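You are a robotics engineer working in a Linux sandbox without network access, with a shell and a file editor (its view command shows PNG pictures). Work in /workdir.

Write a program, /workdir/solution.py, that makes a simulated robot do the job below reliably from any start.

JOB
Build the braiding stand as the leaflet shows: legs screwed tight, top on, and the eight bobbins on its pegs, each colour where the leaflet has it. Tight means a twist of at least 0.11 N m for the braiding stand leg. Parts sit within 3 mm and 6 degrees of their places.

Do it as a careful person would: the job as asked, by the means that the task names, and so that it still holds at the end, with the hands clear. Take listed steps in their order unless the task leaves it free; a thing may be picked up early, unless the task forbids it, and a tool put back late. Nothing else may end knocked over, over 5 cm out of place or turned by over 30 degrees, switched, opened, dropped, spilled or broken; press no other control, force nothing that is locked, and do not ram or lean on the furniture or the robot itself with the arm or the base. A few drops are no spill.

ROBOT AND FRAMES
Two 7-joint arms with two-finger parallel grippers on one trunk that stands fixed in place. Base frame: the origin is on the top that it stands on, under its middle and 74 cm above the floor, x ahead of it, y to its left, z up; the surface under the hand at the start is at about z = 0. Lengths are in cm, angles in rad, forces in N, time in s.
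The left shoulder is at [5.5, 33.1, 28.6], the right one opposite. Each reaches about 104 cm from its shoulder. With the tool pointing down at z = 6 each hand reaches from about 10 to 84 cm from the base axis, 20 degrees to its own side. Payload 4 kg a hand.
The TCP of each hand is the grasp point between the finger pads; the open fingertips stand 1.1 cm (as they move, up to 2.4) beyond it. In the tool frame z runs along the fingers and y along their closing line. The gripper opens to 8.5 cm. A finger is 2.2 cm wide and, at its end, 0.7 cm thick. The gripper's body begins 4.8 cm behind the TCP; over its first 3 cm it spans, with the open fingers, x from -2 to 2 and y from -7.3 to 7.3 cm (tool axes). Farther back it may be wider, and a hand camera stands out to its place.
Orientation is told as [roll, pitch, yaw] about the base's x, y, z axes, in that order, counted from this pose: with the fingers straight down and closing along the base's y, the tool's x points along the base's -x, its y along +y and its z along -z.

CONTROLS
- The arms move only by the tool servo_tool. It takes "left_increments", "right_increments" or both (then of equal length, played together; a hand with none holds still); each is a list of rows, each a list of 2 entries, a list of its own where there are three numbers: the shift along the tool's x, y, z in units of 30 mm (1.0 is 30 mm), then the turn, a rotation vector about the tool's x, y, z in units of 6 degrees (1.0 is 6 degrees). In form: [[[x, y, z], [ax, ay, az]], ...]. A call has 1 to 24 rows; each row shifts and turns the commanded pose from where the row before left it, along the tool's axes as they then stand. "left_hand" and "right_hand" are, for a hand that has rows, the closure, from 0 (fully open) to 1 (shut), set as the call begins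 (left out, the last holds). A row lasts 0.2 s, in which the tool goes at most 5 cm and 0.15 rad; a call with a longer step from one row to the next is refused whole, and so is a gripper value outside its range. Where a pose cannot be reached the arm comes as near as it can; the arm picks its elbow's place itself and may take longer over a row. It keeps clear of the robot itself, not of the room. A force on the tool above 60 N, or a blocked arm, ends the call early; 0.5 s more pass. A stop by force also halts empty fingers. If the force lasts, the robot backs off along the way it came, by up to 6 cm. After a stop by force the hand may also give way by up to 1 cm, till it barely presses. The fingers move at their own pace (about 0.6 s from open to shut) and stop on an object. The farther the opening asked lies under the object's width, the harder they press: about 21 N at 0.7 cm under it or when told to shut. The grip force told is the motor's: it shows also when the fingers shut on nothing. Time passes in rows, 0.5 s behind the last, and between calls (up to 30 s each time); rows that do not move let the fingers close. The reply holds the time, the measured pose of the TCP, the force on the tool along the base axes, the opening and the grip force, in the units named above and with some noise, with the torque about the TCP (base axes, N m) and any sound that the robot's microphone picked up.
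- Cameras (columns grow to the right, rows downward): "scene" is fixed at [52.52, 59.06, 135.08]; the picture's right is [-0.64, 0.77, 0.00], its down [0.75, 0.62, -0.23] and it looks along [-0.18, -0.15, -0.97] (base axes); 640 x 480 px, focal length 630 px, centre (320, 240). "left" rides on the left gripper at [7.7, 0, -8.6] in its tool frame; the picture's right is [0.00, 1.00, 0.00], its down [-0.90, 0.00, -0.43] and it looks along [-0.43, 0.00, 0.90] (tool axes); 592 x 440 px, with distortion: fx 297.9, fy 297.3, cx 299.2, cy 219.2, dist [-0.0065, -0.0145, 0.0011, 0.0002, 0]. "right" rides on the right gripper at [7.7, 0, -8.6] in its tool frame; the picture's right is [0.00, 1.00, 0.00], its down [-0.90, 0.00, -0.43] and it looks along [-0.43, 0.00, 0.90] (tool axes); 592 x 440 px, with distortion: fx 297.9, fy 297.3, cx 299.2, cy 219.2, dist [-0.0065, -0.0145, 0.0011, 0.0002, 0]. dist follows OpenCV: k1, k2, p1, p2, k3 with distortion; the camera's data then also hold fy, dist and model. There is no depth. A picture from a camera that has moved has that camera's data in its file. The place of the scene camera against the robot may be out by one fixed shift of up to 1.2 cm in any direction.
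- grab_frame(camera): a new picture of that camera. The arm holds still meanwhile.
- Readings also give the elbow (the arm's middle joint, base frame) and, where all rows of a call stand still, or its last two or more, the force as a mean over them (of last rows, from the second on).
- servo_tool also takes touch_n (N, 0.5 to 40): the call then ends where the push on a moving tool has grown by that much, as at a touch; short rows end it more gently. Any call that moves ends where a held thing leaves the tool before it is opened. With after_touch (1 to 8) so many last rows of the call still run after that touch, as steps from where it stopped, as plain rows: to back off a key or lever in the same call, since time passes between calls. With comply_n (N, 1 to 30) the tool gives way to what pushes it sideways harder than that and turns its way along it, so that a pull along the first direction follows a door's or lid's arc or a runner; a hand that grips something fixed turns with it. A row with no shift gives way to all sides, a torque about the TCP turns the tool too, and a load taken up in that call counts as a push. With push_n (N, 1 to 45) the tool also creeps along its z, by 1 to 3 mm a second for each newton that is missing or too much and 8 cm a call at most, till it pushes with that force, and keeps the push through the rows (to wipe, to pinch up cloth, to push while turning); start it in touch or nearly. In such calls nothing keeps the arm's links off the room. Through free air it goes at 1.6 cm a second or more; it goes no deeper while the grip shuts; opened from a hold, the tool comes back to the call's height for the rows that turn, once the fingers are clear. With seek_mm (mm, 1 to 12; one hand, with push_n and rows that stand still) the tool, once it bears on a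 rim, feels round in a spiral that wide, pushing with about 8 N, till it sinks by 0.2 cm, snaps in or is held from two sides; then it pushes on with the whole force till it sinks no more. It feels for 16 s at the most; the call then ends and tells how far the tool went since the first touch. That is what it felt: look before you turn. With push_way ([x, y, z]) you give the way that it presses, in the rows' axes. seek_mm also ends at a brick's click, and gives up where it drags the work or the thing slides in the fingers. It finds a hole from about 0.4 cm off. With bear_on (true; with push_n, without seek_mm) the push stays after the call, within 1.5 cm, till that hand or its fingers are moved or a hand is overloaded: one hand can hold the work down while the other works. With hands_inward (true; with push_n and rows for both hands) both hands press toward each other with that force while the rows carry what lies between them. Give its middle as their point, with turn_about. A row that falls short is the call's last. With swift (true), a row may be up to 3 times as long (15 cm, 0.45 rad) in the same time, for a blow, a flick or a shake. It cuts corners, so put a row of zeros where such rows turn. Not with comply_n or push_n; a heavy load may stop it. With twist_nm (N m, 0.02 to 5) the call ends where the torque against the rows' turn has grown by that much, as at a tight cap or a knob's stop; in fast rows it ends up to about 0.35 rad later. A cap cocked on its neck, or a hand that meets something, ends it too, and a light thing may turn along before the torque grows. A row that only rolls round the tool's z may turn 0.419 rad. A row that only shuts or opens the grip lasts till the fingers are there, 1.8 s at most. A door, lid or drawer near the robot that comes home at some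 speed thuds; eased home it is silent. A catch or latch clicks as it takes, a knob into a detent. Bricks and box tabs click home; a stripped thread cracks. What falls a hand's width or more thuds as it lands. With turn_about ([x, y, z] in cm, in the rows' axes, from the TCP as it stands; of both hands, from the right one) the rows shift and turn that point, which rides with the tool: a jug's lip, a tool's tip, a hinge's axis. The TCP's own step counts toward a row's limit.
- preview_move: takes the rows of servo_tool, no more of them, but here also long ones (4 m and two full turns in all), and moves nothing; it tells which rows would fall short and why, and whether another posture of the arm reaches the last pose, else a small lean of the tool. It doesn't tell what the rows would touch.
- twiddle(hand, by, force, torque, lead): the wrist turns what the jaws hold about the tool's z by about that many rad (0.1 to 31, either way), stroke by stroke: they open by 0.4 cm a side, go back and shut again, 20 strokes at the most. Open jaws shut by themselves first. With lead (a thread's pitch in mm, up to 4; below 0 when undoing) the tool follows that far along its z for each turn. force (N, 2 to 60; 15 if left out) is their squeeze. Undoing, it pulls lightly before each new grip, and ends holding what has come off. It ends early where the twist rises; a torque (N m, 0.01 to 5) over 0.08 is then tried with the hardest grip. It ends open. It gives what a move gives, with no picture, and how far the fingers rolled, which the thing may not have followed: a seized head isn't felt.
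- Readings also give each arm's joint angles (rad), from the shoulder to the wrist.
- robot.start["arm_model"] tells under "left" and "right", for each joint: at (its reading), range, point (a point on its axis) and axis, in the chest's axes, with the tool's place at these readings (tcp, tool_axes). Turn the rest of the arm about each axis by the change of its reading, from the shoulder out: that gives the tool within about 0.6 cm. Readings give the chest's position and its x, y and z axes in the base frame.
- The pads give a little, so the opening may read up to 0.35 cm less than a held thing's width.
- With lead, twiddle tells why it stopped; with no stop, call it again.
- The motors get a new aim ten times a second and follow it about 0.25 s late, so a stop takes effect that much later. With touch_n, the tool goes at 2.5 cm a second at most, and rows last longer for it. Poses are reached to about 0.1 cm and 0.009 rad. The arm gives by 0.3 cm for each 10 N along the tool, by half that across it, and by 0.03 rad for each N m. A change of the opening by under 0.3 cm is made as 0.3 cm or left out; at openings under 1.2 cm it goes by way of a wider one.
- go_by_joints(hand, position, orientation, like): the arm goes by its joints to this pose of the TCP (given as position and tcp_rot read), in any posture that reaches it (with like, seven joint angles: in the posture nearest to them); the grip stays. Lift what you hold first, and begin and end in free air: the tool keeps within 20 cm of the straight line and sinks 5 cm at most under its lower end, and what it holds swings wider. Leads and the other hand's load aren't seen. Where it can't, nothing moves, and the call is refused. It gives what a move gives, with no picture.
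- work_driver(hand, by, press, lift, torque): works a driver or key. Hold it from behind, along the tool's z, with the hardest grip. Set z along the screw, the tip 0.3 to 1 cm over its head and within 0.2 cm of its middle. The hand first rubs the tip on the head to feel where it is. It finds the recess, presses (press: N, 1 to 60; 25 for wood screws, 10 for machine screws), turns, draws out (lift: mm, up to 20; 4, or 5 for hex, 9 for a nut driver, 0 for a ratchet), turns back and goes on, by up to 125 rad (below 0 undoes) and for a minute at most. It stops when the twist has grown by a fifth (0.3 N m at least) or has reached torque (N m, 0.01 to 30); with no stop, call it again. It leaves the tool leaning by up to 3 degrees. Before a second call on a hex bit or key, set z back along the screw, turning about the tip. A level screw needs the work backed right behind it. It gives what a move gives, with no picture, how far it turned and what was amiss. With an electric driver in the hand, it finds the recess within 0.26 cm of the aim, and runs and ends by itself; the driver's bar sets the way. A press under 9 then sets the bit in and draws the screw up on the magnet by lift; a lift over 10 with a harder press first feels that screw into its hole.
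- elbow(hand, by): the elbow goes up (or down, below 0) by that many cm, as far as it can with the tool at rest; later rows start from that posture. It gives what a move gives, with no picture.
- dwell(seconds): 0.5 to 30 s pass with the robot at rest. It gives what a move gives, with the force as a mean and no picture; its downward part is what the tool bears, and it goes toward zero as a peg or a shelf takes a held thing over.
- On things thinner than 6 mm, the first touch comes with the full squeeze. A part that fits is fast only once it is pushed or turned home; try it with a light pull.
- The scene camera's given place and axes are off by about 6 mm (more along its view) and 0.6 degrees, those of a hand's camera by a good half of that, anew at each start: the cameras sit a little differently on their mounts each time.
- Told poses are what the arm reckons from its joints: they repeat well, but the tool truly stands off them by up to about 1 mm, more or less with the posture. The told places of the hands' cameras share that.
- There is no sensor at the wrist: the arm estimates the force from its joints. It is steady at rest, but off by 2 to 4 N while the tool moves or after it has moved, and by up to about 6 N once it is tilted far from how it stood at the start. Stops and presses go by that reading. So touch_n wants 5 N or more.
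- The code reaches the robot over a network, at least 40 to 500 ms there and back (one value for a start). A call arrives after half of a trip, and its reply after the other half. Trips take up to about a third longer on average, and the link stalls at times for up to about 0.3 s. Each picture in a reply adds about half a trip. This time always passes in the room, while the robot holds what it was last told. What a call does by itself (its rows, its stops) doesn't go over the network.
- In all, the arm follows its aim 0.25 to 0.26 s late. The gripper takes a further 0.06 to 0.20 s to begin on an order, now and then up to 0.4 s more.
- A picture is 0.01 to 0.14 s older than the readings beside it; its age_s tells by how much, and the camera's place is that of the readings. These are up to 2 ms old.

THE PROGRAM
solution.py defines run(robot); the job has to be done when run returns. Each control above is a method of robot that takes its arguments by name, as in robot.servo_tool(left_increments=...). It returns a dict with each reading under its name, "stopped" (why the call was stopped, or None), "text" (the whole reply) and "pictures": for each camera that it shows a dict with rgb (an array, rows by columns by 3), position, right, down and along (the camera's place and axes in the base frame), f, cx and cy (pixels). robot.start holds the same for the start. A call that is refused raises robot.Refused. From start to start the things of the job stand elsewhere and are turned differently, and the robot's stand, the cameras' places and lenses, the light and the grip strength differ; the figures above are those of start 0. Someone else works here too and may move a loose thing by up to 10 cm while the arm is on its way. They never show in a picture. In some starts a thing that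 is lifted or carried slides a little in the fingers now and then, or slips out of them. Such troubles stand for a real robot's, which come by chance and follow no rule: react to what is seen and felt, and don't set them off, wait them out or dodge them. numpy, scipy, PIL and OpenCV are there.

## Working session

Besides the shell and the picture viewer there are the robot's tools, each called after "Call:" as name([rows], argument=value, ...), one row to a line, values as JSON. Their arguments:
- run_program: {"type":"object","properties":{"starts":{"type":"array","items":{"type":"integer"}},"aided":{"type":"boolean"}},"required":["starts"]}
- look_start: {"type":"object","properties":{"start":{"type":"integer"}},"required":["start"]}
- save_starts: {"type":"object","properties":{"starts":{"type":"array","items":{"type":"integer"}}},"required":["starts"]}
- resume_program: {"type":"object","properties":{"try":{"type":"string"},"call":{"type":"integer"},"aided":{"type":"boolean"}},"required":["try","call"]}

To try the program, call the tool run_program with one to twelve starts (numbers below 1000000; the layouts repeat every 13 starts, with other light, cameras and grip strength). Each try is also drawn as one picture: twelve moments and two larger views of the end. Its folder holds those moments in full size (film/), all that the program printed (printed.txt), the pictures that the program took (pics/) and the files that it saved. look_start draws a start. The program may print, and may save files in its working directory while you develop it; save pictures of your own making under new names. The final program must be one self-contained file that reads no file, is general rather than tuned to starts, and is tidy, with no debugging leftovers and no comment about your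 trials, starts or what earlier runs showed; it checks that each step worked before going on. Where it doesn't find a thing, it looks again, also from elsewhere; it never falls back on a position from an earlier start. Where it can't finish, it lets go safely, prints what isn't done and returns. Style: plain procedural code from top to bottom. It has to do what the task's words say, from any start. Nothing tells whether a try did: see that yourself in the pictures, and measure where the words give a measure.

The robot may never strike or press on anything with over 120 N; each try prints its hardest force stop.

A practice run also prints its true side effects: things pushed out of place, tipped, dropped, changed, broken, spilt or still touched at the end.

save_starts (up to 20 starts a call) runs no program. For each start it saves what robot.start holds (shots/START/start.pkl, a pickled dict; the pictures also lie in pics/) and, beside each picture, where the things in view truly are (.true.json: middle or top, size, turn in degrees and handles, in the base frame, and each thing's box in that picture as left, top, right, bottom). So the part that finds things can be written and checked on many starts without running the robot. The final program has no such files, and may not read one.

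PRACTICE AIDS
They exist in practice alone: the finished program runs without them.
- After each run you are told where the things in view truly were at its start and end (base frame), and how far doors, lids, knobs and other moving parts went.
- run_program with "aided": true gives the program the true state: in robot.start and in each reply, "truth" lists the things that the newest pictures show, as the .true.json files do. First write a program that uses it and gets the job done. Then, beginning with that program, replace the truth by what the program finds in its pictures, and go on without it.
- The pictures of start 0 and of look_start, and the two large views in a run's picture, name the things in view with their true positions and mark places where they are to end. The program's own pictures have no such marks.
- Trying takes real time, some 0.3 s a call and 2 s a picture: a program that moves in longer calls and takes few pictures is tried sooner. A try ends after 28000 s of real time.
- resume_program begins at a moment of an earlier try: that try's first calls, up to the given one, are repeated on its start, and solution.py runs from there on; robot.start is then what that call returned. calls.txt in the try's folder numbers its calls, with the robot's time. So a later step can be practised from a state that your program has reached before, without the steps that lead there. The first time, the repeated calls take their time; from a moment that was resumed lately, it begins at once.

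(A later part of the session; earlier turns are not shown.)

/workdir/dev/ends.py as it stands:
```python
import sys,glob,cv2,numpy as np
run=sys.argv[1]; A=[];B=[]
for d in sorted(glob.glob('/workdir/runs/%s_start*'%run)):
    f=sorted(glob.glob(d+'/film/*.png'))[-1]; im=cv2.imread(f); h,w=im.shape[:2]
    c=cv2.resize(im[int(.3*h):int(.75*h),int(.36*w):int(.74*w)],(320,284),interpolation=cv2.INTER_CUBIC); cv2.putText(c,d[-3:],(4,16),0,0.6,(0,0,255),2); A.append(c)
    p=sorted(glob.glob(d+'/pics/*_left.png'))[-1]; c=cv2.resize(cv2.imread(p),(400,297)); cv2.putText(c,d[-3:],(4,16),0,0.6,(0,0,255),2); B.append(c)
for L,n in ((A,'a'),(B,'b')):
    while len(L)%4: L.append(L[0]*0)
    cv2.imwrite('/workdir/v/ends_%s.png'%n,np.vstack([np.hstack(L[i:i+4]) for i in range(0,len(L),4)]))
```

View /workdir/v/leaf029.png

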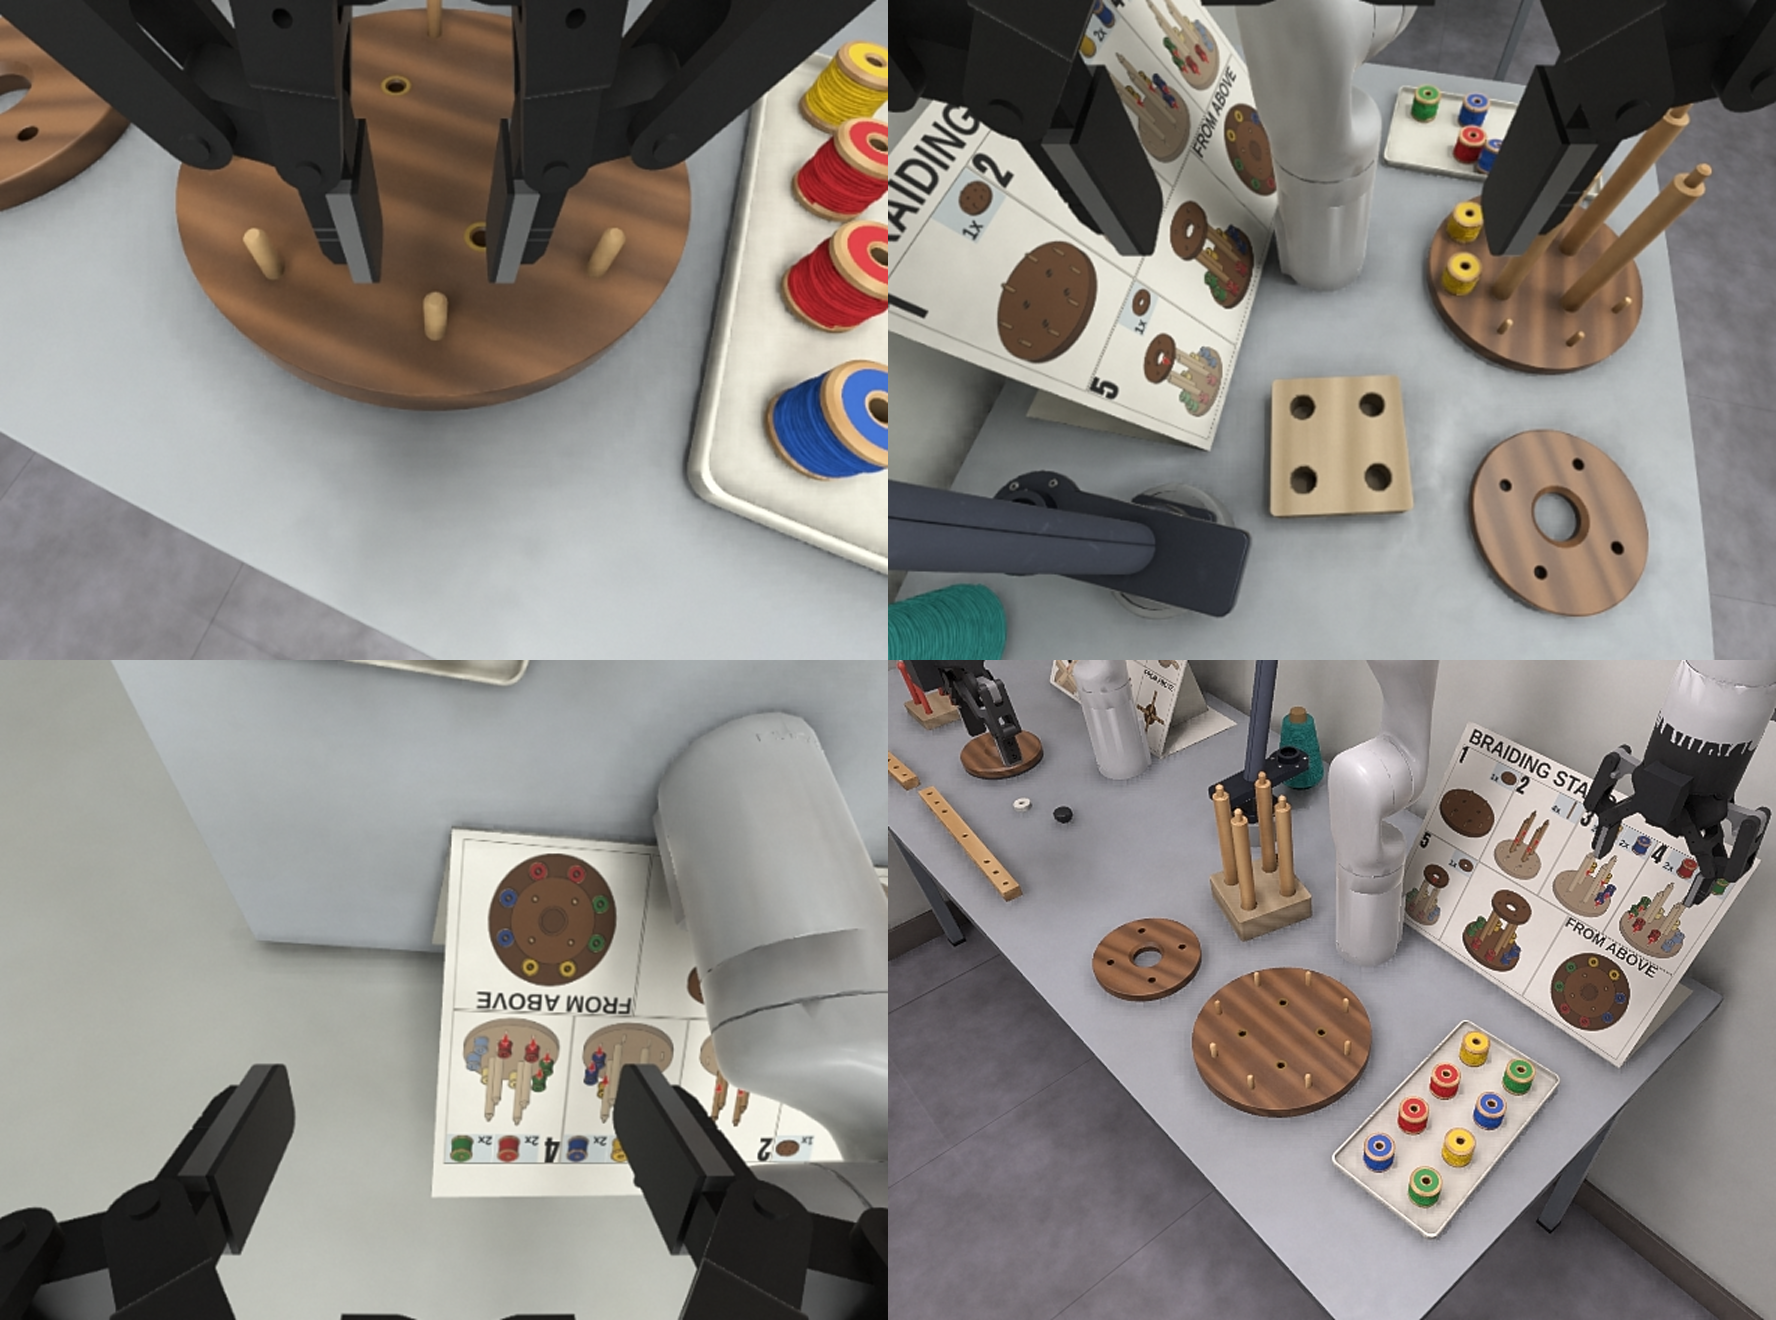

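Call:
run_program(starts=[3000,3001,3002,3003,3004,3005,3006,3007,3008,3009,3010,3011], aided=false)

```text
start 3000: the program ran to its end; ended at 911 s after 373 calls; force stops 0; side effects: none; picture: runs/030_start3000/film.png
truly, at the start (base frame, cm): braiding stand foot middle [24.1, 32.8, 2.3], turned 90.0 degrees; braiding stand top middle [29.5, 7.3, 0.8], turned 100.0 degrees; braiding bobbin middle [19.7, 59.5, 2.1], turned 83.0 degrees; braiding bobbin middle [32.0, 51.3, 2.1], turned 123.0 degrees; braiding bobbin middle [26.3, 58.7, 2.1], turned 163.0 degrees; braiding bobbin middle [12.4, 53.7, 2.1], turned -157.0 degrees; braiding bobbin middle [32.8, 57.9, 2.1], turned -117.0 degrees; braiding bobbin middle [13.2, 60.3, 2.1], turned -77.0 degrees; braiding bobbin middle [18.9, 52.9, 2.1], turned -37.0 degrees; braiding bobbin middle [25.5, 52.1, 2.1], turned 3.0 degrees; braiding stand leg middle [12.7, 9.7, 11.1], turned 93.0 degrees; braiding stand leg middle [6.3, 9.3, 11.1], turned 93.0 degrees; braiding stand leg middle [12.4, 16.1, 11.1], turned 93.0 degrees; braiding stand leg middle [6.0, 15.7, 11.1], turned 93.0 degrees; bobbin tray middle [22.6, 55.8, 0.7], turned 83.0 degrees; braiding stand leaflet middle [-10.6, 43.8, 13.3], turned 88.0 degrees
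truly, at the end (base frame, cm): braiding stand foot middle [27.3, 31.4, 2.3], turned 89.0 degrees; braiding stand top middle [27.3, 31.4, 21.0], turned 179.0 degrees; braiding bobbin middle [30.9, 39.8, 3.9], turned 23.0 degrees; braiding bobbin middle [23.9, 39.9, 3.9], turned 134.0 degrees; braiding bobbin middle [18.8, 35.0, 3.9], turned -173.0 degrees; braiding bobbin middle [30.7, 22.8, 3.9], turned -165.0 degrees; braiding bobbin middle [23.7, 22.9, 3.9], turned -161.0 degrees; braiding bobbin middle [35.8, 27.7, 3.9], turned -80.0 degrees; braiding bobbin middle [35.9, 34.8, 3.9], turned -33.0 degrees; braiding stand leg middle [23.7, 35.1, 11.4], turned -172.0 degrees; braiding stand leg middle [30.9, 27.7, 11.4], turned 113.0 degrees; braiding stand leg middle [31.0, 35.0, 11.4], turned -171.0 degrees; braiding stand leg middle [23.6, 27.7, 11.4], turned -173.0 degrees; bobbin tray middle [22.6, 55.8, 0.7], turned 83.0 degrees; swift arm middle [38.5, -35.5, 1.0], turned 87.0 degrees; swift knob middle [23.0, -30.5, 1.0], turned 90.0 degrees
The braiding stand is built.

start 3001: the program ran to its end; ended at 833 s after 368 calls; force stops 0; side effects: none; picture: runs/030_start3001/film.png
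truly, at the start (base frame, cm): braiding stand foot middle [27.9, 28.1, 2.3], turned 89.0 degrees; braiding stand top middle [32.0, -0.5, 0.8], turned 98.0 degrees; braiding bobbin middle [25.6, 56.7, 2.1], turned 79.0 degrees; braiding bobbin middle [37.3, 47.7, 2.1], turned 119.0 degrees; braiding bobbin middle [32.0, 55.4, 2.1], turned 159.0 degrees; braiding bobbin middle [17.8, 51.4, 2.1], turned -161.0 degrees; braiding bobbin middle [38.5, 54.2, 2.1], turned -121.0 degrees; braiding bobbin middle [19.1, 57.9, 2.1], turned -81.0 degrees; braiding bobbin middle [24.3, 50.2, 2.1], turned -41.0 degrees; braiding bobbin middle [30.8, 48.9, 2.1], turned -1.0 degrees; braiding stand leg middle [16.4, 1.7, 11.1], turned 98.0 degrees; braiding stand leg middle [10.1, 0.7, 11.1], turned 98.0 degrees; braiding stand leg middle [15.5, 8.0, 11.1], turned 98.0 degrees; braiding stand leg middle [9.2, 7.1, 11.1], turned 98.0 degrees; bobbin tray middle [28.2, 52.8, 0.7], turned 79.0 degrees; stand leg rack middle [12.8, 4.4, 2.2], turned 98.0 degrees
truly, at the end (base frame, cm): braiding stand foot middle [30.8, 26.7, 2.3], turned 88.0 degrees; braiding stand top middle [30.8, 26.7, 21.0], turned 178.0 degrees; braiding bobbin middle [27.6, 35.3, 3.9], turned 8.0 degrees; braiding bobbin middle [34.6, 35.1, 3.9], turned 108.0 degrees; braiding bobbin middle [22.4, 30.5, 3.9], turned 179.0 degrees; braiding bobbin middle [34.1, 18.1, 3.9], turned -169.0 degrees; braiding bobbin middle [27.0, 18.3, 3.9], turned -171.0 degrees; braiding bobbin middle [39.4, 30.0, 3.9], turned -104.0 degrees; braiding bobbin middle [39.2, 22.9, 3.9], turned -53.0 degrees; braiding stand leg middle [27.2, 30.5, 11.4], turned 176.0 degrees; braiding stand leg middle [34.3, 22.9, 11.4], turned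 164.0 degrees; braiding stand leg middle [34.6, 30.3, 11.4], turned 178.0 degrees; braiding stand leg middle [27.0, 23.1, 11.4], turned 133.0 degrees; bobbin tray middle [28.2, 52.8, 0.7], turned 79.0 degrees; swift arm middle [38.5, -40.5, 1.0], turned 87.0 degrees; swift knob middle [23.0, -35.5, 1.0], turned 90.0 degrees
The braiding stand is built.

start 3002: the program ran to its end; ended at 984 s after 374 calls; force stops 0; side effects: none; picture: runs/030_start3002/film.png
truly, at the start (base frame, cm): braiding stand foot middle [24.5, 38.0, 2.3], turned 90.0 degrees; braiding stand top middle [31.4, 12.6, 0.8], turned 108.0 degrees; braiding bobbin middle [14.6, 62.3, 2.1], turned 90.0 degrees; braiding bobbin middle [27.8, 55.7, 2.1], turned 130.0 degrees; braiding bobbin middle [21.2, 62.3, 2.1], turned 170.0 degrees; braiding bobbin middle [8.0, 55.8, 2.1], turned -150.0 degrees; braiding bobbin middle [27.8, 62.3, 2.1], turned -110.0 degrees; braiding bobbin middle [8.0, 62.4, 2.1], turned -70.0 degrees; braiding bobbin middle [14.6, 55.7, 2.1], turned -30.0 degrees; braiding bobbin middle [21.2, 55.7, 2.1], turned 10.0 degrees; braiding stand leg middle [12.6, 10.8, 11.1], turned 74.0 degrees; braiding stand leg middle [6.4, 12.5, 11.1], turned 74.0 degrees; braiding stand leg middle [14.3, 16.9, 11.1], turned 74.0 degrees; braiding stand leg middle [8.2, 18.7, 11.1], turned 74.0 degrees; bobbin tray middle [17.9, 59.0, 0.7], turned 90.0 degrees; stand leg rack middle [10.4, 14.7, 2.2], turned 74.0 degrees
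truly, at the end (base frame, cm): braiding stand foot middle [26.0, 38.9, 2.3], turned 89.0 degrees; braiding stand top middle [26.1, 38.9, 21.0], turned 179.0 degrees; braiding bobbin middle [29.7, 47.4, 3.9], turned 42.0 degrees; braiding bobbin middle [22.7, 47.5, 3.9], turned 150.0 degrees; braiding bobbin middle [17.6, 42.6, 3.9], turned 126.0 degrees; braiding bobbin middle [17.4, 35.6, 3.9], turned -51.0 degrees; braiding bobbin middle [22.3, 30.5, 3.9], turned -140.0 degrees; braiding bobbin middle [29.4, 30.4, 3.9], turned -147.0 degrees; braiding bobbin middle [34.6, 42.3, 3.9], turned -82.0 degrees; braiding bobbin middle [34.5, 35.2, 3.9], turned -46.0 degrees; braiding stand leg middle [22.4, 42.7, 11.4], turned -156.0 degrees; braiding stand leg middle [22.3, 35.3, 11.4], turned -171.0 degrees; braiding stand leg middle [29.8, 42.5, 11.4], turned -172.0 degrees; braiding stand leg middle [29.6, 35.2, 11.4], turned -180.0 degrees; bobbin tray middle [17.9, 59.0, 0.7], turned 90.0 degrees; swift arm middle [38.5, -30.5, 1.0], turned 87.0 degrees
The braiding stand is built.

start 3003: the program ran to its end; ended at 927 s after 389 calls; force stops 0; side effects: none; picture: runs/030_start3003/film.png
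truly, at the start (base frame, cm): braiding stand foot middle [24.5, 38.0, 2.3], turned 90.0 degrees; braiding stand top middle [30.7, 10.9, 0.8], turned 98.0 degrees; braiding bobbin middle [16.7, 64.6, 2.1], turned 102.0 degrees; braiding bobbin middle [31.0, 61.1, 2.1], turned 142.0 degrees; braiding bobbin middle [23.1, 66.1, 2.1], turned -178.0 degrees; braiding bobbin middle [11.6, 56.8, 2.1], turned -138.0 degrees; braiding bobbin middle [29.5, 67.5, 2.1], turned -98.0 degrees; braiding bobbin middle [10.2, 63.2, 2.1], turned -58.0 degrees; braiding bobbin middle [18.1, 58.2, 2.1], turned -18.0 degrees; braiding bobbin middle [24.5, 59.6, 2.1], turned 22.0 degrees; braiding stand leg middle [13.9, 15.0, 11.1], turned 111.0 degrees; braiding stand leg middle [7.9, 12.7, 11.1], turned 111.0 degrees; braiding stand leg middle [11.5, 21.0, 11.1], turned 111.0 degrees; braiding stand leg middle [5.6, 18.7, 11.1], turned 111.0 degrees; bobbin tray middle [20.6, 62.1, 0.7], turned 102.0 degrees; braiding stand leaflet middle [-11.6, 34.4, 13.3], turned 91.0 degrees
truly, at the end (base frame, cm): braiding stand foot middle [26.9, 38.7, 2.3], turned 82.0 degrees; braiding stand top middle [26.9, 38.6, 21.0], turned 172.0 degrees; braiding bobbin middle [31.6, 46.6, 3.9], turned 39.0 degrees; braiding bobbin middle [24.6, 47.6, 3.9], turned 143.0 degrees; braiding bobbin middle [19.0, 43.4, 3.9], turned -146.0 degrees; braiding bobbin middle [22.3, 30.7, 3.9], turned -121.0 degrees; braiding bobbin middle [29.2, 29.8, 3.9], turned -138.0 degrees; braiding bobbin middle [35.8, 41.0, 3.9], turned -70.0 degrees; braiding bobbin middle [34.9, 34.0, 3.9], turned -21.0 degrees; braiding stand leg middle [23.8, 42.8, 11.4], turned -158.0 degrees; braiding stand leg middle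 [31.1, 41.8, 11.4], turned -121.0 degrees; braiding stand leg middle [22.8, 35.6, 11.4], turned -152.0 degrees; braiding stand leg middle [30.0, 34.5, 11.4], turned -120.0 degrees; bobbin tray middle [20.6, 62.1, 0.7], turned 102.0 degrees; swift arm middle [38.5, -30.5, 1.0], turned 87.0 degrees; swift knob middle [23.0, -25.5, 1.0], turned 90.0 degrees
Trouble in mount_bobbin: the bobbin did not come up with the hand
The braiding stand is built.

start 3004: the program ran to its end; ended at 957 s after 354 calls; force stops 0; side effects: none; picture: runs/030_start3004/film.png
truly, at the start (base frame, cm): braiding stand foot middle [24.5, 38.0, 2.3], turned 90.0 degrees; braiding stand top middle [32.3, 10.6, 0.8], turned 106.0 degrees; braiding bobbin middle [26.3, 64.7, 2.1], turned 83.0 degrees; braiding bobbin middle [38.6, 56.7, 2.1], turned 123.0 degrees; braiding bobbin middle [32.8, 64.0, 2.1], turned 163.0 degrees; braiding bobbin middle [18.9, 59.0, 2.1], turned -157.0 degrees; braiding bobbin middle [39.4, 63.2, 2.1], turned -117.0 degrees; braiding bobbin middle [19.7, 65.5, 2.1], turned -77.0 degrees; braiding bobbin middle [25.5, 58.2, 2.1], turned -37.0 degrees; braiding bobbin middle [32.0, 57.4, 2.1], turned 3.0 degrees; braiding stand leg middle [15.7, 12.0, 11.1], turned 102.0 degrees; braiding stand leg middle [9.4, 10.7, 11.1], turned 102.0 degrees; braiding stand leg middle [14.3, 18.3, 11.1], turned 102.0 degrees; braiding stand leg middle [8.1, 16.9, 11.1], turned 102.0 degrees; bobbin tray middle [29.2, 61.1, 0.7], turned 83.0 degrees; stand leg rack middle [11.9, 14.5, 2.2], turned 102.0 degrees
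truly, at the end (base frame, cm): braiding stand foot middle [27.4, 39.2, 2.3], turned 89.0 degrees; braiding stand top middle [27.4, 39.2, 21.0], turned 179.0 degrees; braiding bobbin middle [24.0, 47.8, 3.9], turned 39.0 degrees; braiding bobbin middle [31.1, 47.7, 3.9], turned 79.0 degrees; braiding bobbin middle [19.0, 42.9, 3.9], turned 155.0 degrees; braiding bobbin middle [23.7, 30.8, 3.9], turned -124.0 degrees; braiding bobbin middle [30.7, 30.6, 3.9], turned -125.0 degrees; braiding bobbin middle [36.0, 42.6, 3.9], turned -73.0 degrees; braiding bobbin middle [35.8, 35.5, 3.9], turned -20.0 degrees; braiding stand leg middle [23.8, 43.0, 11.4], turned -148.0 degrees; braiding stand leg middle [31.1, 42.8, 11.4], turned -128.0 degrees; braiding stand leg middle [23.6, 35.6, 11.4], turned -165.0 degrees; braiding stand leg middle [31.0, 35.5, 11.4], turned -136.0 degrees; bobbin tray middle [29.1, 61.1, 0.7], turned 83.0 degrees; swift arm middle [38.5, -30.5, 1.0], turned 87.0 degrees; swift knob middle [23.0, -25.5, 1.0], turned 90.0 degrees
The braiding stand is built.

start 3005: the program ran to its end; ended at 955 s after 360 calls; force stops 0; side effects: none; picture: runs/030_start3005/film.png
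truly, at the start (base frame, cm): braiding stand foot middle [28.1, 34.4, 2.3], turned 91.0 degrees; braiding stand top middle [32.5, 9.5, 0.8], turned 116.0 degrees; braiding bobbin middle [21.1, 59.6, 2.1], turned 89.0 degrees; braiding bobbin middle [34.2, 52.8, 2.1], turned 129.0 degrees; braiding bobbin middle [27.7, 59.5, 2.1], turned 169.0 degrees; braiding bobbin middle [14.4, 53.0, 2.1], turned -151.0 degrees; braiding bobbin middle [34.3, 59.4, 2.1], turned -111.0 degrees; braiding bobbin middle [14.5, 59.6, 2.1], turned -71.0 degrees; braiding bobbin middle [21.0, 53.0, 2.1], turned -31.0 degrees; braiding bobbin middle [27.6, 52.9, 2.1], turned 9.0 degrees; braiding stand leg middle [15.8, 9.1, 11.1], turned 104.0 degrees; bobbin tray middle [24.3, 56.2, 0.7], turned 89.0 degrees; stand leg rack middle [11.9, 11.4, 2.2], turned 104.0 degrees
truly, at the end (base frame, cm): braiding stand foot middle [29.8, 34.9, 2.3], turned 89.0 degrees; braiding stand top middle [29.9, 34.9, 21.0], turned 180.0 degrees; braiding bobbin middle [33.5, 43.3, 3.9], turned 42.0 degrees; braiding bobbin middle [26.4, 43.4, 3.9], turned 133.0 degrees; braiding bobbin middle [21.4, 38.5, 3.9], turned -172.0 degrees; braiding bobbin middle [21.3, 31.4, 3.9], turned 129.0 degrees; braiding bobbin middle [33.3, 26.4, 3.9], turned -155.0 degrees; braiding bobbin middle [26.2, 26.4, 3.9], turned -147.0 degrees; braiding bobbin middle [38.3, 31.2, 3.9], turned -70.0 degrees; braiding bobbin middle [38.4, 38.3, 3.9], turned -22.0 degrees; braiding stand leg middle [26.2, 38.6, 11.4], turned -161.0 degrees; braiding stand leg middle [33.5, 31.1, 11.4], turned 157.0 degrees; braiding stand leg middle [33.6, 38.5, 11.4], turned -168.0 degrees; braiding stand leg middle [26.1, 31.2, 11.4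], turned -147.0 degrees; bobbin tray middle [24.3, 56.2, 0.7], turned 89.0 degrees; swift arm middle [38.5, -35.5, 1.0], turned 87.0 degrees
The braiding stand is built.

start 3006: the program ran to its end; ended at 876 s after 366 calls; force stops 0; side effects: none; picture: runs/030_start3006/film.png
truly, at the start (base frame, cm): braiding stand foot middle [26.5, 38.5, 2.3], turned 91.0 degrees; braiding stand top middle [30.4, 9.3, 0.8], turned 128.0 degrees; braiding bobbin middle [23.3, 64.4, 2.1], turned 92.0 degrees; braiding bobbin middle [36.7, 58.3, 2.1], turned 132.0 degrees; braiding bobbin middle [29.8, 64.7, 2.1], turned 172.0 degrees; braiding bobbin middle [16.9, 57.6, 2.1], turned -148.0 degrees; braiding bobbin middle [36.4, 64.9, 2.1], turned -108.0 degrees; braiding bobbin middle [16.7, 64.2, 2.1], turned -68.0 degrees; braiding bobbin middle [23.5, 57.8, 2.1], turned -28.0 degrees; braiding bobbin middle [30.1, 58.1, 2.1], turned 12.0 degrees; braiding stand leg middle [11.4, 14.1, 11.1], turned 95.0 degrees; braiding stand leg middle [5.0, 13.6, 11.1], turned 95.0 degrees; braiding stand leg middle [10.9, 20.5, 11.1], turned 95.0 degrees; braiding stand leg middle [4.5, 20.0, 11.1], turned 95.0 degrees; bobbin tray middle [26.7, 61.3, 0.7], turned 92.0 degrees; stand leg rack middle [8.0, 17.0, 2.2], turned 95.0 degrees
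truly, at the end (base frame, cm): braiding stand foot middle [27.8, 38.7, 2.3], turned 87.0 degrees; braiding stand top middle [27.8, 38.7, 21.0], turned 176.0 degrees; braiding bobbin middle [24.8, 47.4, 3.9], turned 41.0 degrees; braiding bobbin middle [31.8, 47.0, 3.9], turned 132.0 degrees; braiding bobbin middle [19.1, 35.7, 3.9], turned -172.0 degrees; braiding bobbin middle [30.8, 30.1, 3.9], turned -127.0 degrees; braiding bobbin middle [36.5, 41.8, 3.9], turned -72.0 degrees; braiding bobbin middle [36.1, 34.7, 3.9], turned -24.0 degrees; braiding stand leg middle [24.4, 42.6, 11.4], turned -151.0 degrees; braiding stand leg middle [31.7, 42.2, 11.4], turned -161.0 degrees; braiding stand leg middle [23.9, 35.3, 11.4], turned -170.0 degrees; braiding stand leg middle [31.3, 34.8, 11.4], turned -157.0 degrees; bobbin tray middle [26.7, 61.3, 0.7], turned 92.0 degrees; swift arm middle [38.5, -30.5, 1.0], turned 87.0 degrees; swift knob middle [23.0, -25.5, 1.0], turned 90.0 degrees
The braiding stand is built.

start 3007: the program ran to its end; ended at 888 s after 373 calls; force stops 0; side effects: none; picture: runs/030_start3007/film.png
truly, at the start (base frame, cm): braiding stand foot middle [24.6, 39.4, 2.3], turned 90.0 degrees; braiding stand top middle [30.8, 10.3, 0.8], turned 111.0 degrees; braiding bobbin middle [20.2, 65.5, 2.1], turned 93.0 degrees; braiding bobbin middle [33.7, 59.6, 2.1], turned 133.0 degrees; braiding bobbin middle [26.8, 65.9, 2.1], turned 173.0 degrees; braiding bobbin middle [13.9, 58.6, 2.1], turned -147.0 degrees; braiding bobbin middle [33.4, 66.2, 2.1], turned -107.0 degrees; braiding bobbin middle [13.6, 65.2, 2.1], turned -67.0 degrees; braiding bobbin middle [20.5, 59.0, 2.1], turned -27.0 degrees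; braiding bobbin middle [27.1, 59.3, 2.1], turned 13.0 degrees; braiding stand leg middle [16.2, 10.9, 11.1], turned 92.0 degrees; braiding stand leg middle [9.8, 10.7, 11.1], turned 92.0 degrees; braiding stand leg middle [16.0, 17.3, 11.1], turned 92.0 degrees; braiding stand leg middle [9.6, 17.1, 11.1], turned 92.0 degrees; bobbin tray middle [23.7, 62.4, 0.7], turned 93.0 degrees; stand leg rack middle [12.9, 14.0, 2.2], turned 92.0 degrees
truly, at the end (base frame, cm): braiding stand foot middle [26.0, 39.8, 2.3], turned 86.0 degrees; braiding stand top middle [26.0, 39.8, 21.0], turned 176.0 degrees; braiding bobbin middle [23.1, 48.5, 3.9], turned 45.0 degrees; braiding bobbin middle [30.1, 48.0, 3.9], turned 132.0 degrees; braiding bobbin middle [17.3, 36.9, 3.9], turned -172.0 degrees; braiding bobbin middle [21.9, 31.5, 3.9], turned -115.0 degrees; braiding bobbin middle [28.9, 31.0, 3.9], turned -128.0 degrees; braiding bobbin middle [34.7, 42.6, 3.9], turned -71.0 degrees; braiding bobbin middle [34.2, 35.6, 3.9], turned -24.0 degrees; braiding stand leg middle [22.6, 43.7, 11.4], turned -146.0 degrees; braiding stand leg middle [22.1, 36.4, 11.4], turned -149.0 degrees; braiding stand leg middle [30.0, 43.2, 11.4], turned -162.0 degrees; braiding stand leg middle [29.4, 35.8, 11.4], turned -157.0 degrees; bobbin tray middle [23.7, 62.4, 0.7], turned 93.0 degrees; swift arm middle [38.5, -30.5, 1.0], turned 87.0 degrees; swift knob middle [23.0, -25.5, 1.0], turned 90.0 degrees
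The braiding stand is built.

start 3008: the program ran to its end; ended at 908 s after 376 calls; force stops 0; side effects: none; picture: runs/030_start3008/film.png
truly, at the start (base frame, cm): braiding stand foot middle [24.1, 33.2, 2.3], turned 89.0 degrees; braiding stand top middle [34.4, 7.4, 0.8], turned 109.0 degrees; braiding bobbin middle [13.8, 60.6, 2.1], turned 81.0 degrees; braiding bobbin middle [25.7, 51.9, 2.1], turned 121.0 degrees; braiding bobbin middle [20.3, 59.5, 2.1], turned 161.0 degrees; braiding bobbin middle [6.2, 55.1, 2.1], turned -159.0 degrees; braiding bobbin middle [26.8, 58.5, 2.1], turned -119.0 degrees; braiding bobbin middle [7.3, 61.7, 2.1], turned -79.0 degrees; braiding bobbin middle [12.7, 54.1, 2.1], turned -39.0 degrees; braiding bobbin middle [19.2, 53.0, 2.1], turned 1.0 degrees; braiding stand leg middle [16.2, 7.7, 11.1], turned 84.0 degrees; braiding stand leg middle [9.9, 8.4, 11.1], turned 84.0 degrees; braiding stand leg middle [16.9, 14.1, 11.1], turned 84.0 degrees; braiding stand leg middle [10.5, 14.7, 11.1], turned 84.0 degrees; bobbin tray middle [16.5, 56.8, 0.7], turned 81.0 degrees; stand leg rack middle [13.4, 11.2, 2.2], turned 84.0 degrees
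truly, at the end (base frame, cm): braiding stand foot middle [26.9, 32.1, 2.3], turned 88.0 degrees; braiding stand top middle [26.9, 32.1, 21.0], turned 178.0 degrees; braiding bobbin middle [30.7, 40.4, 3.9], turned 25.0 degrees; braiding bobbin middle [23.6, 40.7, 3.9], turned 113.0 degrees; braiding bobbin middle [18.5, 35.9, 3.9], turned -176.0 degrees; braiding bobbin middle [30.1, 23.5, 3.9], turned 177.0 degrees; braiding bobbin middle [35.3, 28.2, 3.9], turned -95.0 degrees; braiding bobbin middle [35.5, 35.3, 3.9], turned -47.0 degrees; braiding stand leg middle [30.7, 35.6, 11.4], turned -173.0 degrees; braiding stand leg middle [23.1, 28.5, 11.4], turned 178.0 degrees; braiding stand leg middle [23.3, 35.9, 11.4], turned -179.0 degrees; braiding stand leg middle [30.4, 28.3, 11.4], turned 177.0 degrees; bobbin tray middle [16.5, 56.8, 0.7], turned 81.0 degrees; swift arm middle [38.5, -35.5, 1.0], turned 87.0 degrees; swift knob middle [23.0, -30.5, 1.0], turned 90.0 degrees
The braiding stand is built.

start 3009: the program ran to its end; ended at 863 s after 371 calls; force stops 0; side effects: none; picture: runs/030_start3009/film.png
truly, at the start (base frame, cm): braiding stand foot middle [27.2, 38.4, 2.3], turned 93.0 degrees; braiding stand top middle [31.8, 13.6, 0.8], turned 109.0 degrees; braiding bobbin middle [16.6, 64.7, 2.1], turned 96.0 degrees; braiding bobbin middle [30.4, 59.4, 2.1], turned 136.0 degrees; braiding bobbin middle [23.2, 65.3, 2.1], turned 176.0 degrees; braiding bobbin middle [10.7, 57.4, 2.1], turned -144.0 degrees; braiding bobbin middle [29.8, 66.0, 2.1], turned -104.0 degrees; braiding bobbin middle [10.1, 64.0, 2.1], turned -64.0 degrees; braiding bobbin middle [17.3, 58.1, 2.1], turned -24.0 degrees; braiding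 bobbin middle [23.9, 58.8, 2.1], turned 16.0 degrees; braiding stand leg middle [14.4, 12.0, 11.1], turned 75.0 degrees; braiding stand leg middle [8.2, 13.6, 11.1], turned 75.0 degrees; braiding stand leg middle [16.0, 18.1, 11.1], turned 75.0 degrees; braiding stand leg middle [9.9, 19.8, 11.1], turned 75.0 degrees; bobbin tray middle [20.3, 61.7, 0.7], turned 96.0 degrees; braiding stand leaflet middle [-11.1, 50.5, 13.3], turned 91.0 degrees
truly, at the end (base frame, cm): braiding stand foot middle [30.0, 37.1, 2.3], turned 91.0 degrees; braiding stand top middle [30.1, 37.1, 21.0], turned -179.0 degrees; braiding bobbin middle [33.4, 45.7, 3.9], turned 48.0 degrees; braiding bobbin middle [26.3, 45.5, 3.9], turned 140.0 degrees; braiding bobbin middle [21.4, 40.5, 3.9], turned -165.0 degrees; braiding bobbin middle [21.6, 33.4, 3.9], turned 132.0 degrees; braiding bobbin middle [33.8, 28.7, 3.9], turned -152.0 degrees; braiding bobbin middle [26.7, 28.6, 3.9], turned -136.0 degrees; braiding bobbin middle [38.5, 40.8, 3.9], turned -76.0 degrees; braiding bobbin middle [38.6, 33.8, 3.9], turned -32.0 degrees; braiding stand leg middle [26.3, 40.7, 11.4], turned -169.0 degrees; braiding stand leg middle [26.4, 33.4, 11.4], turned -175.0 degrees; braiding stand leg middle [33.6, 40.9, 11.4], turned 174.0 degrees; braiding stand leg middle [33.8, 33.5, 11.4], turned 176.0 degrees; bobbin tray middle [20.3, 61.7, 0.7], turned 96.0 degrees; swift arm middle [38.5, -30.5, 1.0], turned 87.0 degrees
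The braiding stand is built.

start 3010: the program ran to its end; ended at 953 s after 361 calls; force stops 0; side effects: none; picture: runs/030_start3010/film.png
truly, at the start (base frame, cm): braiding stand foot middle [24.5, 38.0, 2.3], turned 90.0 degrees; braiding stand top middle [31.1, 10.7, 0.8], turned 112.0 degrees; braiding bobbin middle [19.2, 64.9, 2.1], turned 103.0 degrees; braiding bobbin middle [33.5, 61.3, 2.1], turned 143.0 degrees; braiding bobbin middle [25.7, 66.3, 2.1], turned -177.0 degrees; braiding bobbin middle [14.2, 57.0, 2.1], turned -137.0 degrees; braiding bobbin middle [32.1, 67.7, 2.1], turned -97.0 degrees; braiding bobbin middle [12.8, 63.4, 2.1], turned -57.0 degrees; braiding bobbin middle [20.7, 58.4, 2.1], turned -17.0 degrees; braiding bobbin middle [27.1, 59.9, 2.1], turned 23.0 degrees; braiding stand leg middle [15.1, 11.9, 11.1], turned 108.0 degrees; braiding stand leg middle [9.0, 9.9, 11.1], turned 108.0 degrees; braiding stand leg middle [13.1, 18.0, 11.1], turned 108.0 degrees; braiding stand leg middle [7.0, 16.0, 11.1], turned 108.0 degrees; bobbin tray middle [23.2, 62.4, 0.7], turned 103.0 degrees; stand leg rack middle [11.0, 14.0, 2.2], turned 108.0 degrees
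truly, at the end (base frame, cm): braiding stand foot middle [27.6, 39.3, 2.3], turned 85.0 degrees; braiding stand top middle [27.6, 39.3, 21.0], turned 175.0 degrees; braiding bobbin middle [24.8, 48.0, 3.9], turned 42.0 degrees; braiding bobbin middle [31.8, 47.5, 3.9], turned 131.0 degrees; braiding bobbin middle [18.8, 36.5, 3.9], turned -174.0 degrees; braiding bobbin middle [23.4, 31.1, 3.9], turned -117.0 degrees; braiding bobbin middle [30.4, 30.6, 3.9], turned -125.0 degrees; braiding bobbin middle [36.3, 42.1, 3.9], turned -65.0 degrees; braiding bobbin middle [35.8, 35.1, 3.9], turned -10.0 degrees; braiding stand leg middle [24.2, 43.3, 11.4], turned -151.0 degrees; braiding stand leg middle [31.6, 42.7, 11.4], turned -133.0 degrees; braiding stand leg middle [23.6, 35.9, 11.4], turned -162.0 degrees; braiding stand leg middle [31.0, 35.3, 11.4], turned -130.0 degrees; bobbin tray middle [23.2, 62.4, 0.7], turned 103.0 degrees; swift arm middle [38.5, -30.5, 1.0], turned 87.0 degrees; swift knob middle [23.0, -25.5, 1.0], turned 90.0 degrees
The braiding stand is built.

start 3011: the program ran to its end; ended at 864 s after 382 calls; force stops 0; side effects: none; picture: runs/030_start3011/film.png
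truly, at the start (base frame, cm): braiding stand foot middle [24.5, 38.0, 2.3], turned 90.0 degrees; braiding stand top middle [32.4, 11.3, 0.8], turned 104.0 degrees; braiding bobbin middle [16.8, 64.6, 2.1], turned 82.0 degrees; braiding bobbin middle [28.9, 56.3, 2.1], turned 122.0 degrees; braiding bobbin middle [23.3, 63.7, 2.1], turned 162.0 degrees; braiding bobbin middle [9.3, 59.0, 2.1], turned -158.0 degrees; braiding bobbin middle [29.8, 62.8, 2.1], turned -118.0 degrees; braiding bobbin middle [10.2, 65.6, 2.1], turned -78.0 degrees; braiding bobbin middle [15.8, 58.1, 2.1], turned -38.0 degrees; braiding bobbin middle [22.4, 57.2, 2.1], turned 2.0 degrees; braiding stand leg middle [13.7, 13.8, 11.1], turned 89.0 degrees; braiding stand leg middle [7.3, 14.0, 11.1], turned 88.0 degrees; braiding stand leg middle [13.8, 20.2, 11.1], turned 88.0 degrees; braiding stand leg middle [7.4, 20.4, 11.1], turned 88.0 degrees; bobbin tray middle [19.6, 60.9, 0.7], turned 82.0 degrees; stand leg rack middle [10.6, 17.1, 2.2], turned 88.0 degrees
truly, at the end (base frame, cm): braiding stand foot middle [27.2, 39.3, 2.3], turned 89.0 degrees; braiding stand top middle [27.2, 39.3, 21.0], turned 180.0 degrees; braiding bobbin middle [30.8, 47.7, 3.9], turned 30.0 degrees; braiding bobbin middle [23.8, 47.8, 3.9], turned 75.0 degrees; braiding bobbin middle [18.8, 42.9, 3.9], turned 114.0 degrees; braiding bobbin middle [23.6, 30.8, 3.9], turned -147.0 degrees; braiding bobbin middle [30.7, 30.7, 3.9], turned -146.0 degrees; braiding bobbin middle [35.8, 42.7, 3.9], turned -90.0 degrees; braiding bobbin middle [35.7, 35.7, 3.9], turned -43.0 degrees; braiding stand leg middle [23.6, 43.0, 11.4], turned -148.0 degrees; braiding stand leg middle [23.5, 35.6, 11.4],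 turned -147.0 degrees; braiding stand leg middle [30.9, 42.9, 11.4], turned -165.0 degrees; braiding stand leg middle [30.9, 35.5, 11.4], turned -157.0 degrees; bobbin tray middle [19.6, 60.9, 0.7], turned 82.0 degrees; swift arm middle [38.5, -30.5, 1.0], turned 87.0 degrees; swift knob middle [23.0, -25.5, 1.0], turned 90.0 degrees
The braiding stand is built.
```

```bash
cd /workdir && python dev/ends.py 030 && cmp solution.py runs/030_start3000/solution.py && echo same && for d in runs/030_start*; do echo -n "$(grep -c twiddle $d/calls.txt) "; done
```

```text
same
8 8 8 8 8 8 8 8 8 8 8 8 
```

View /workdir/v/ends_a.png

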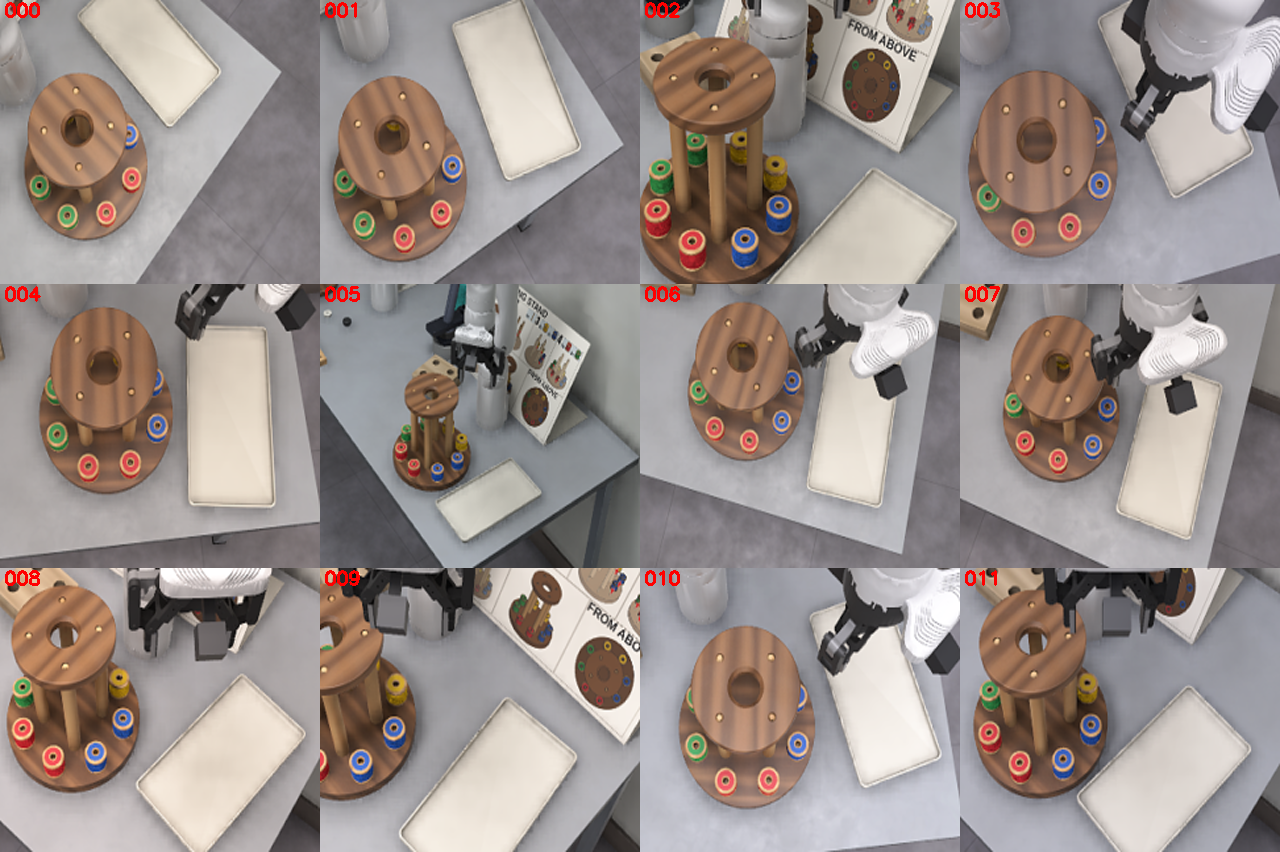

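View /workdir/v/ends_b.png

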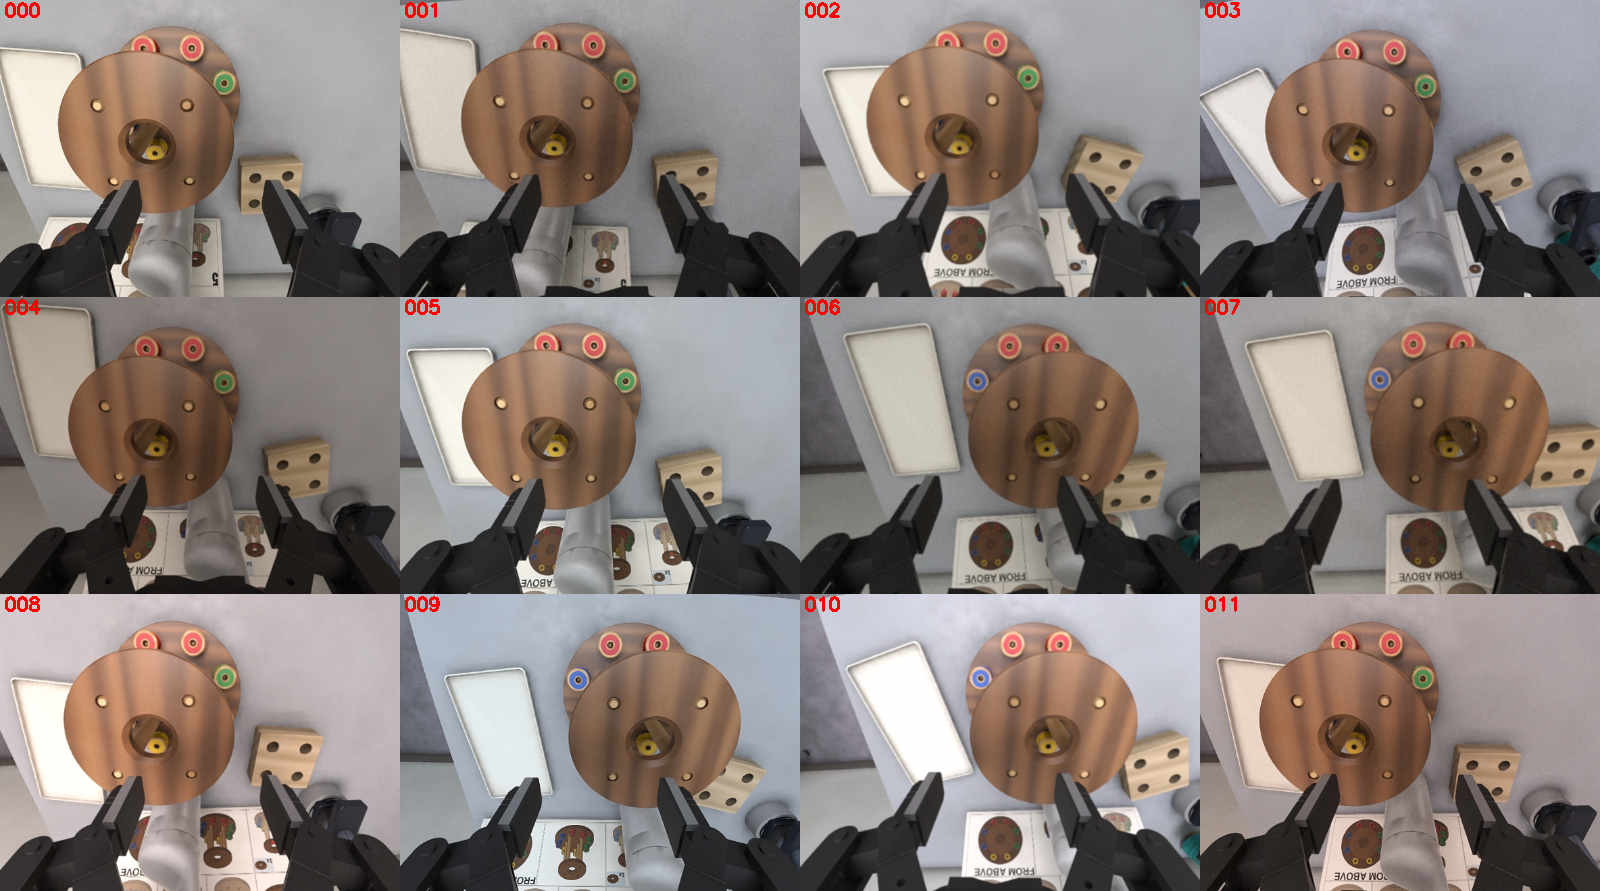

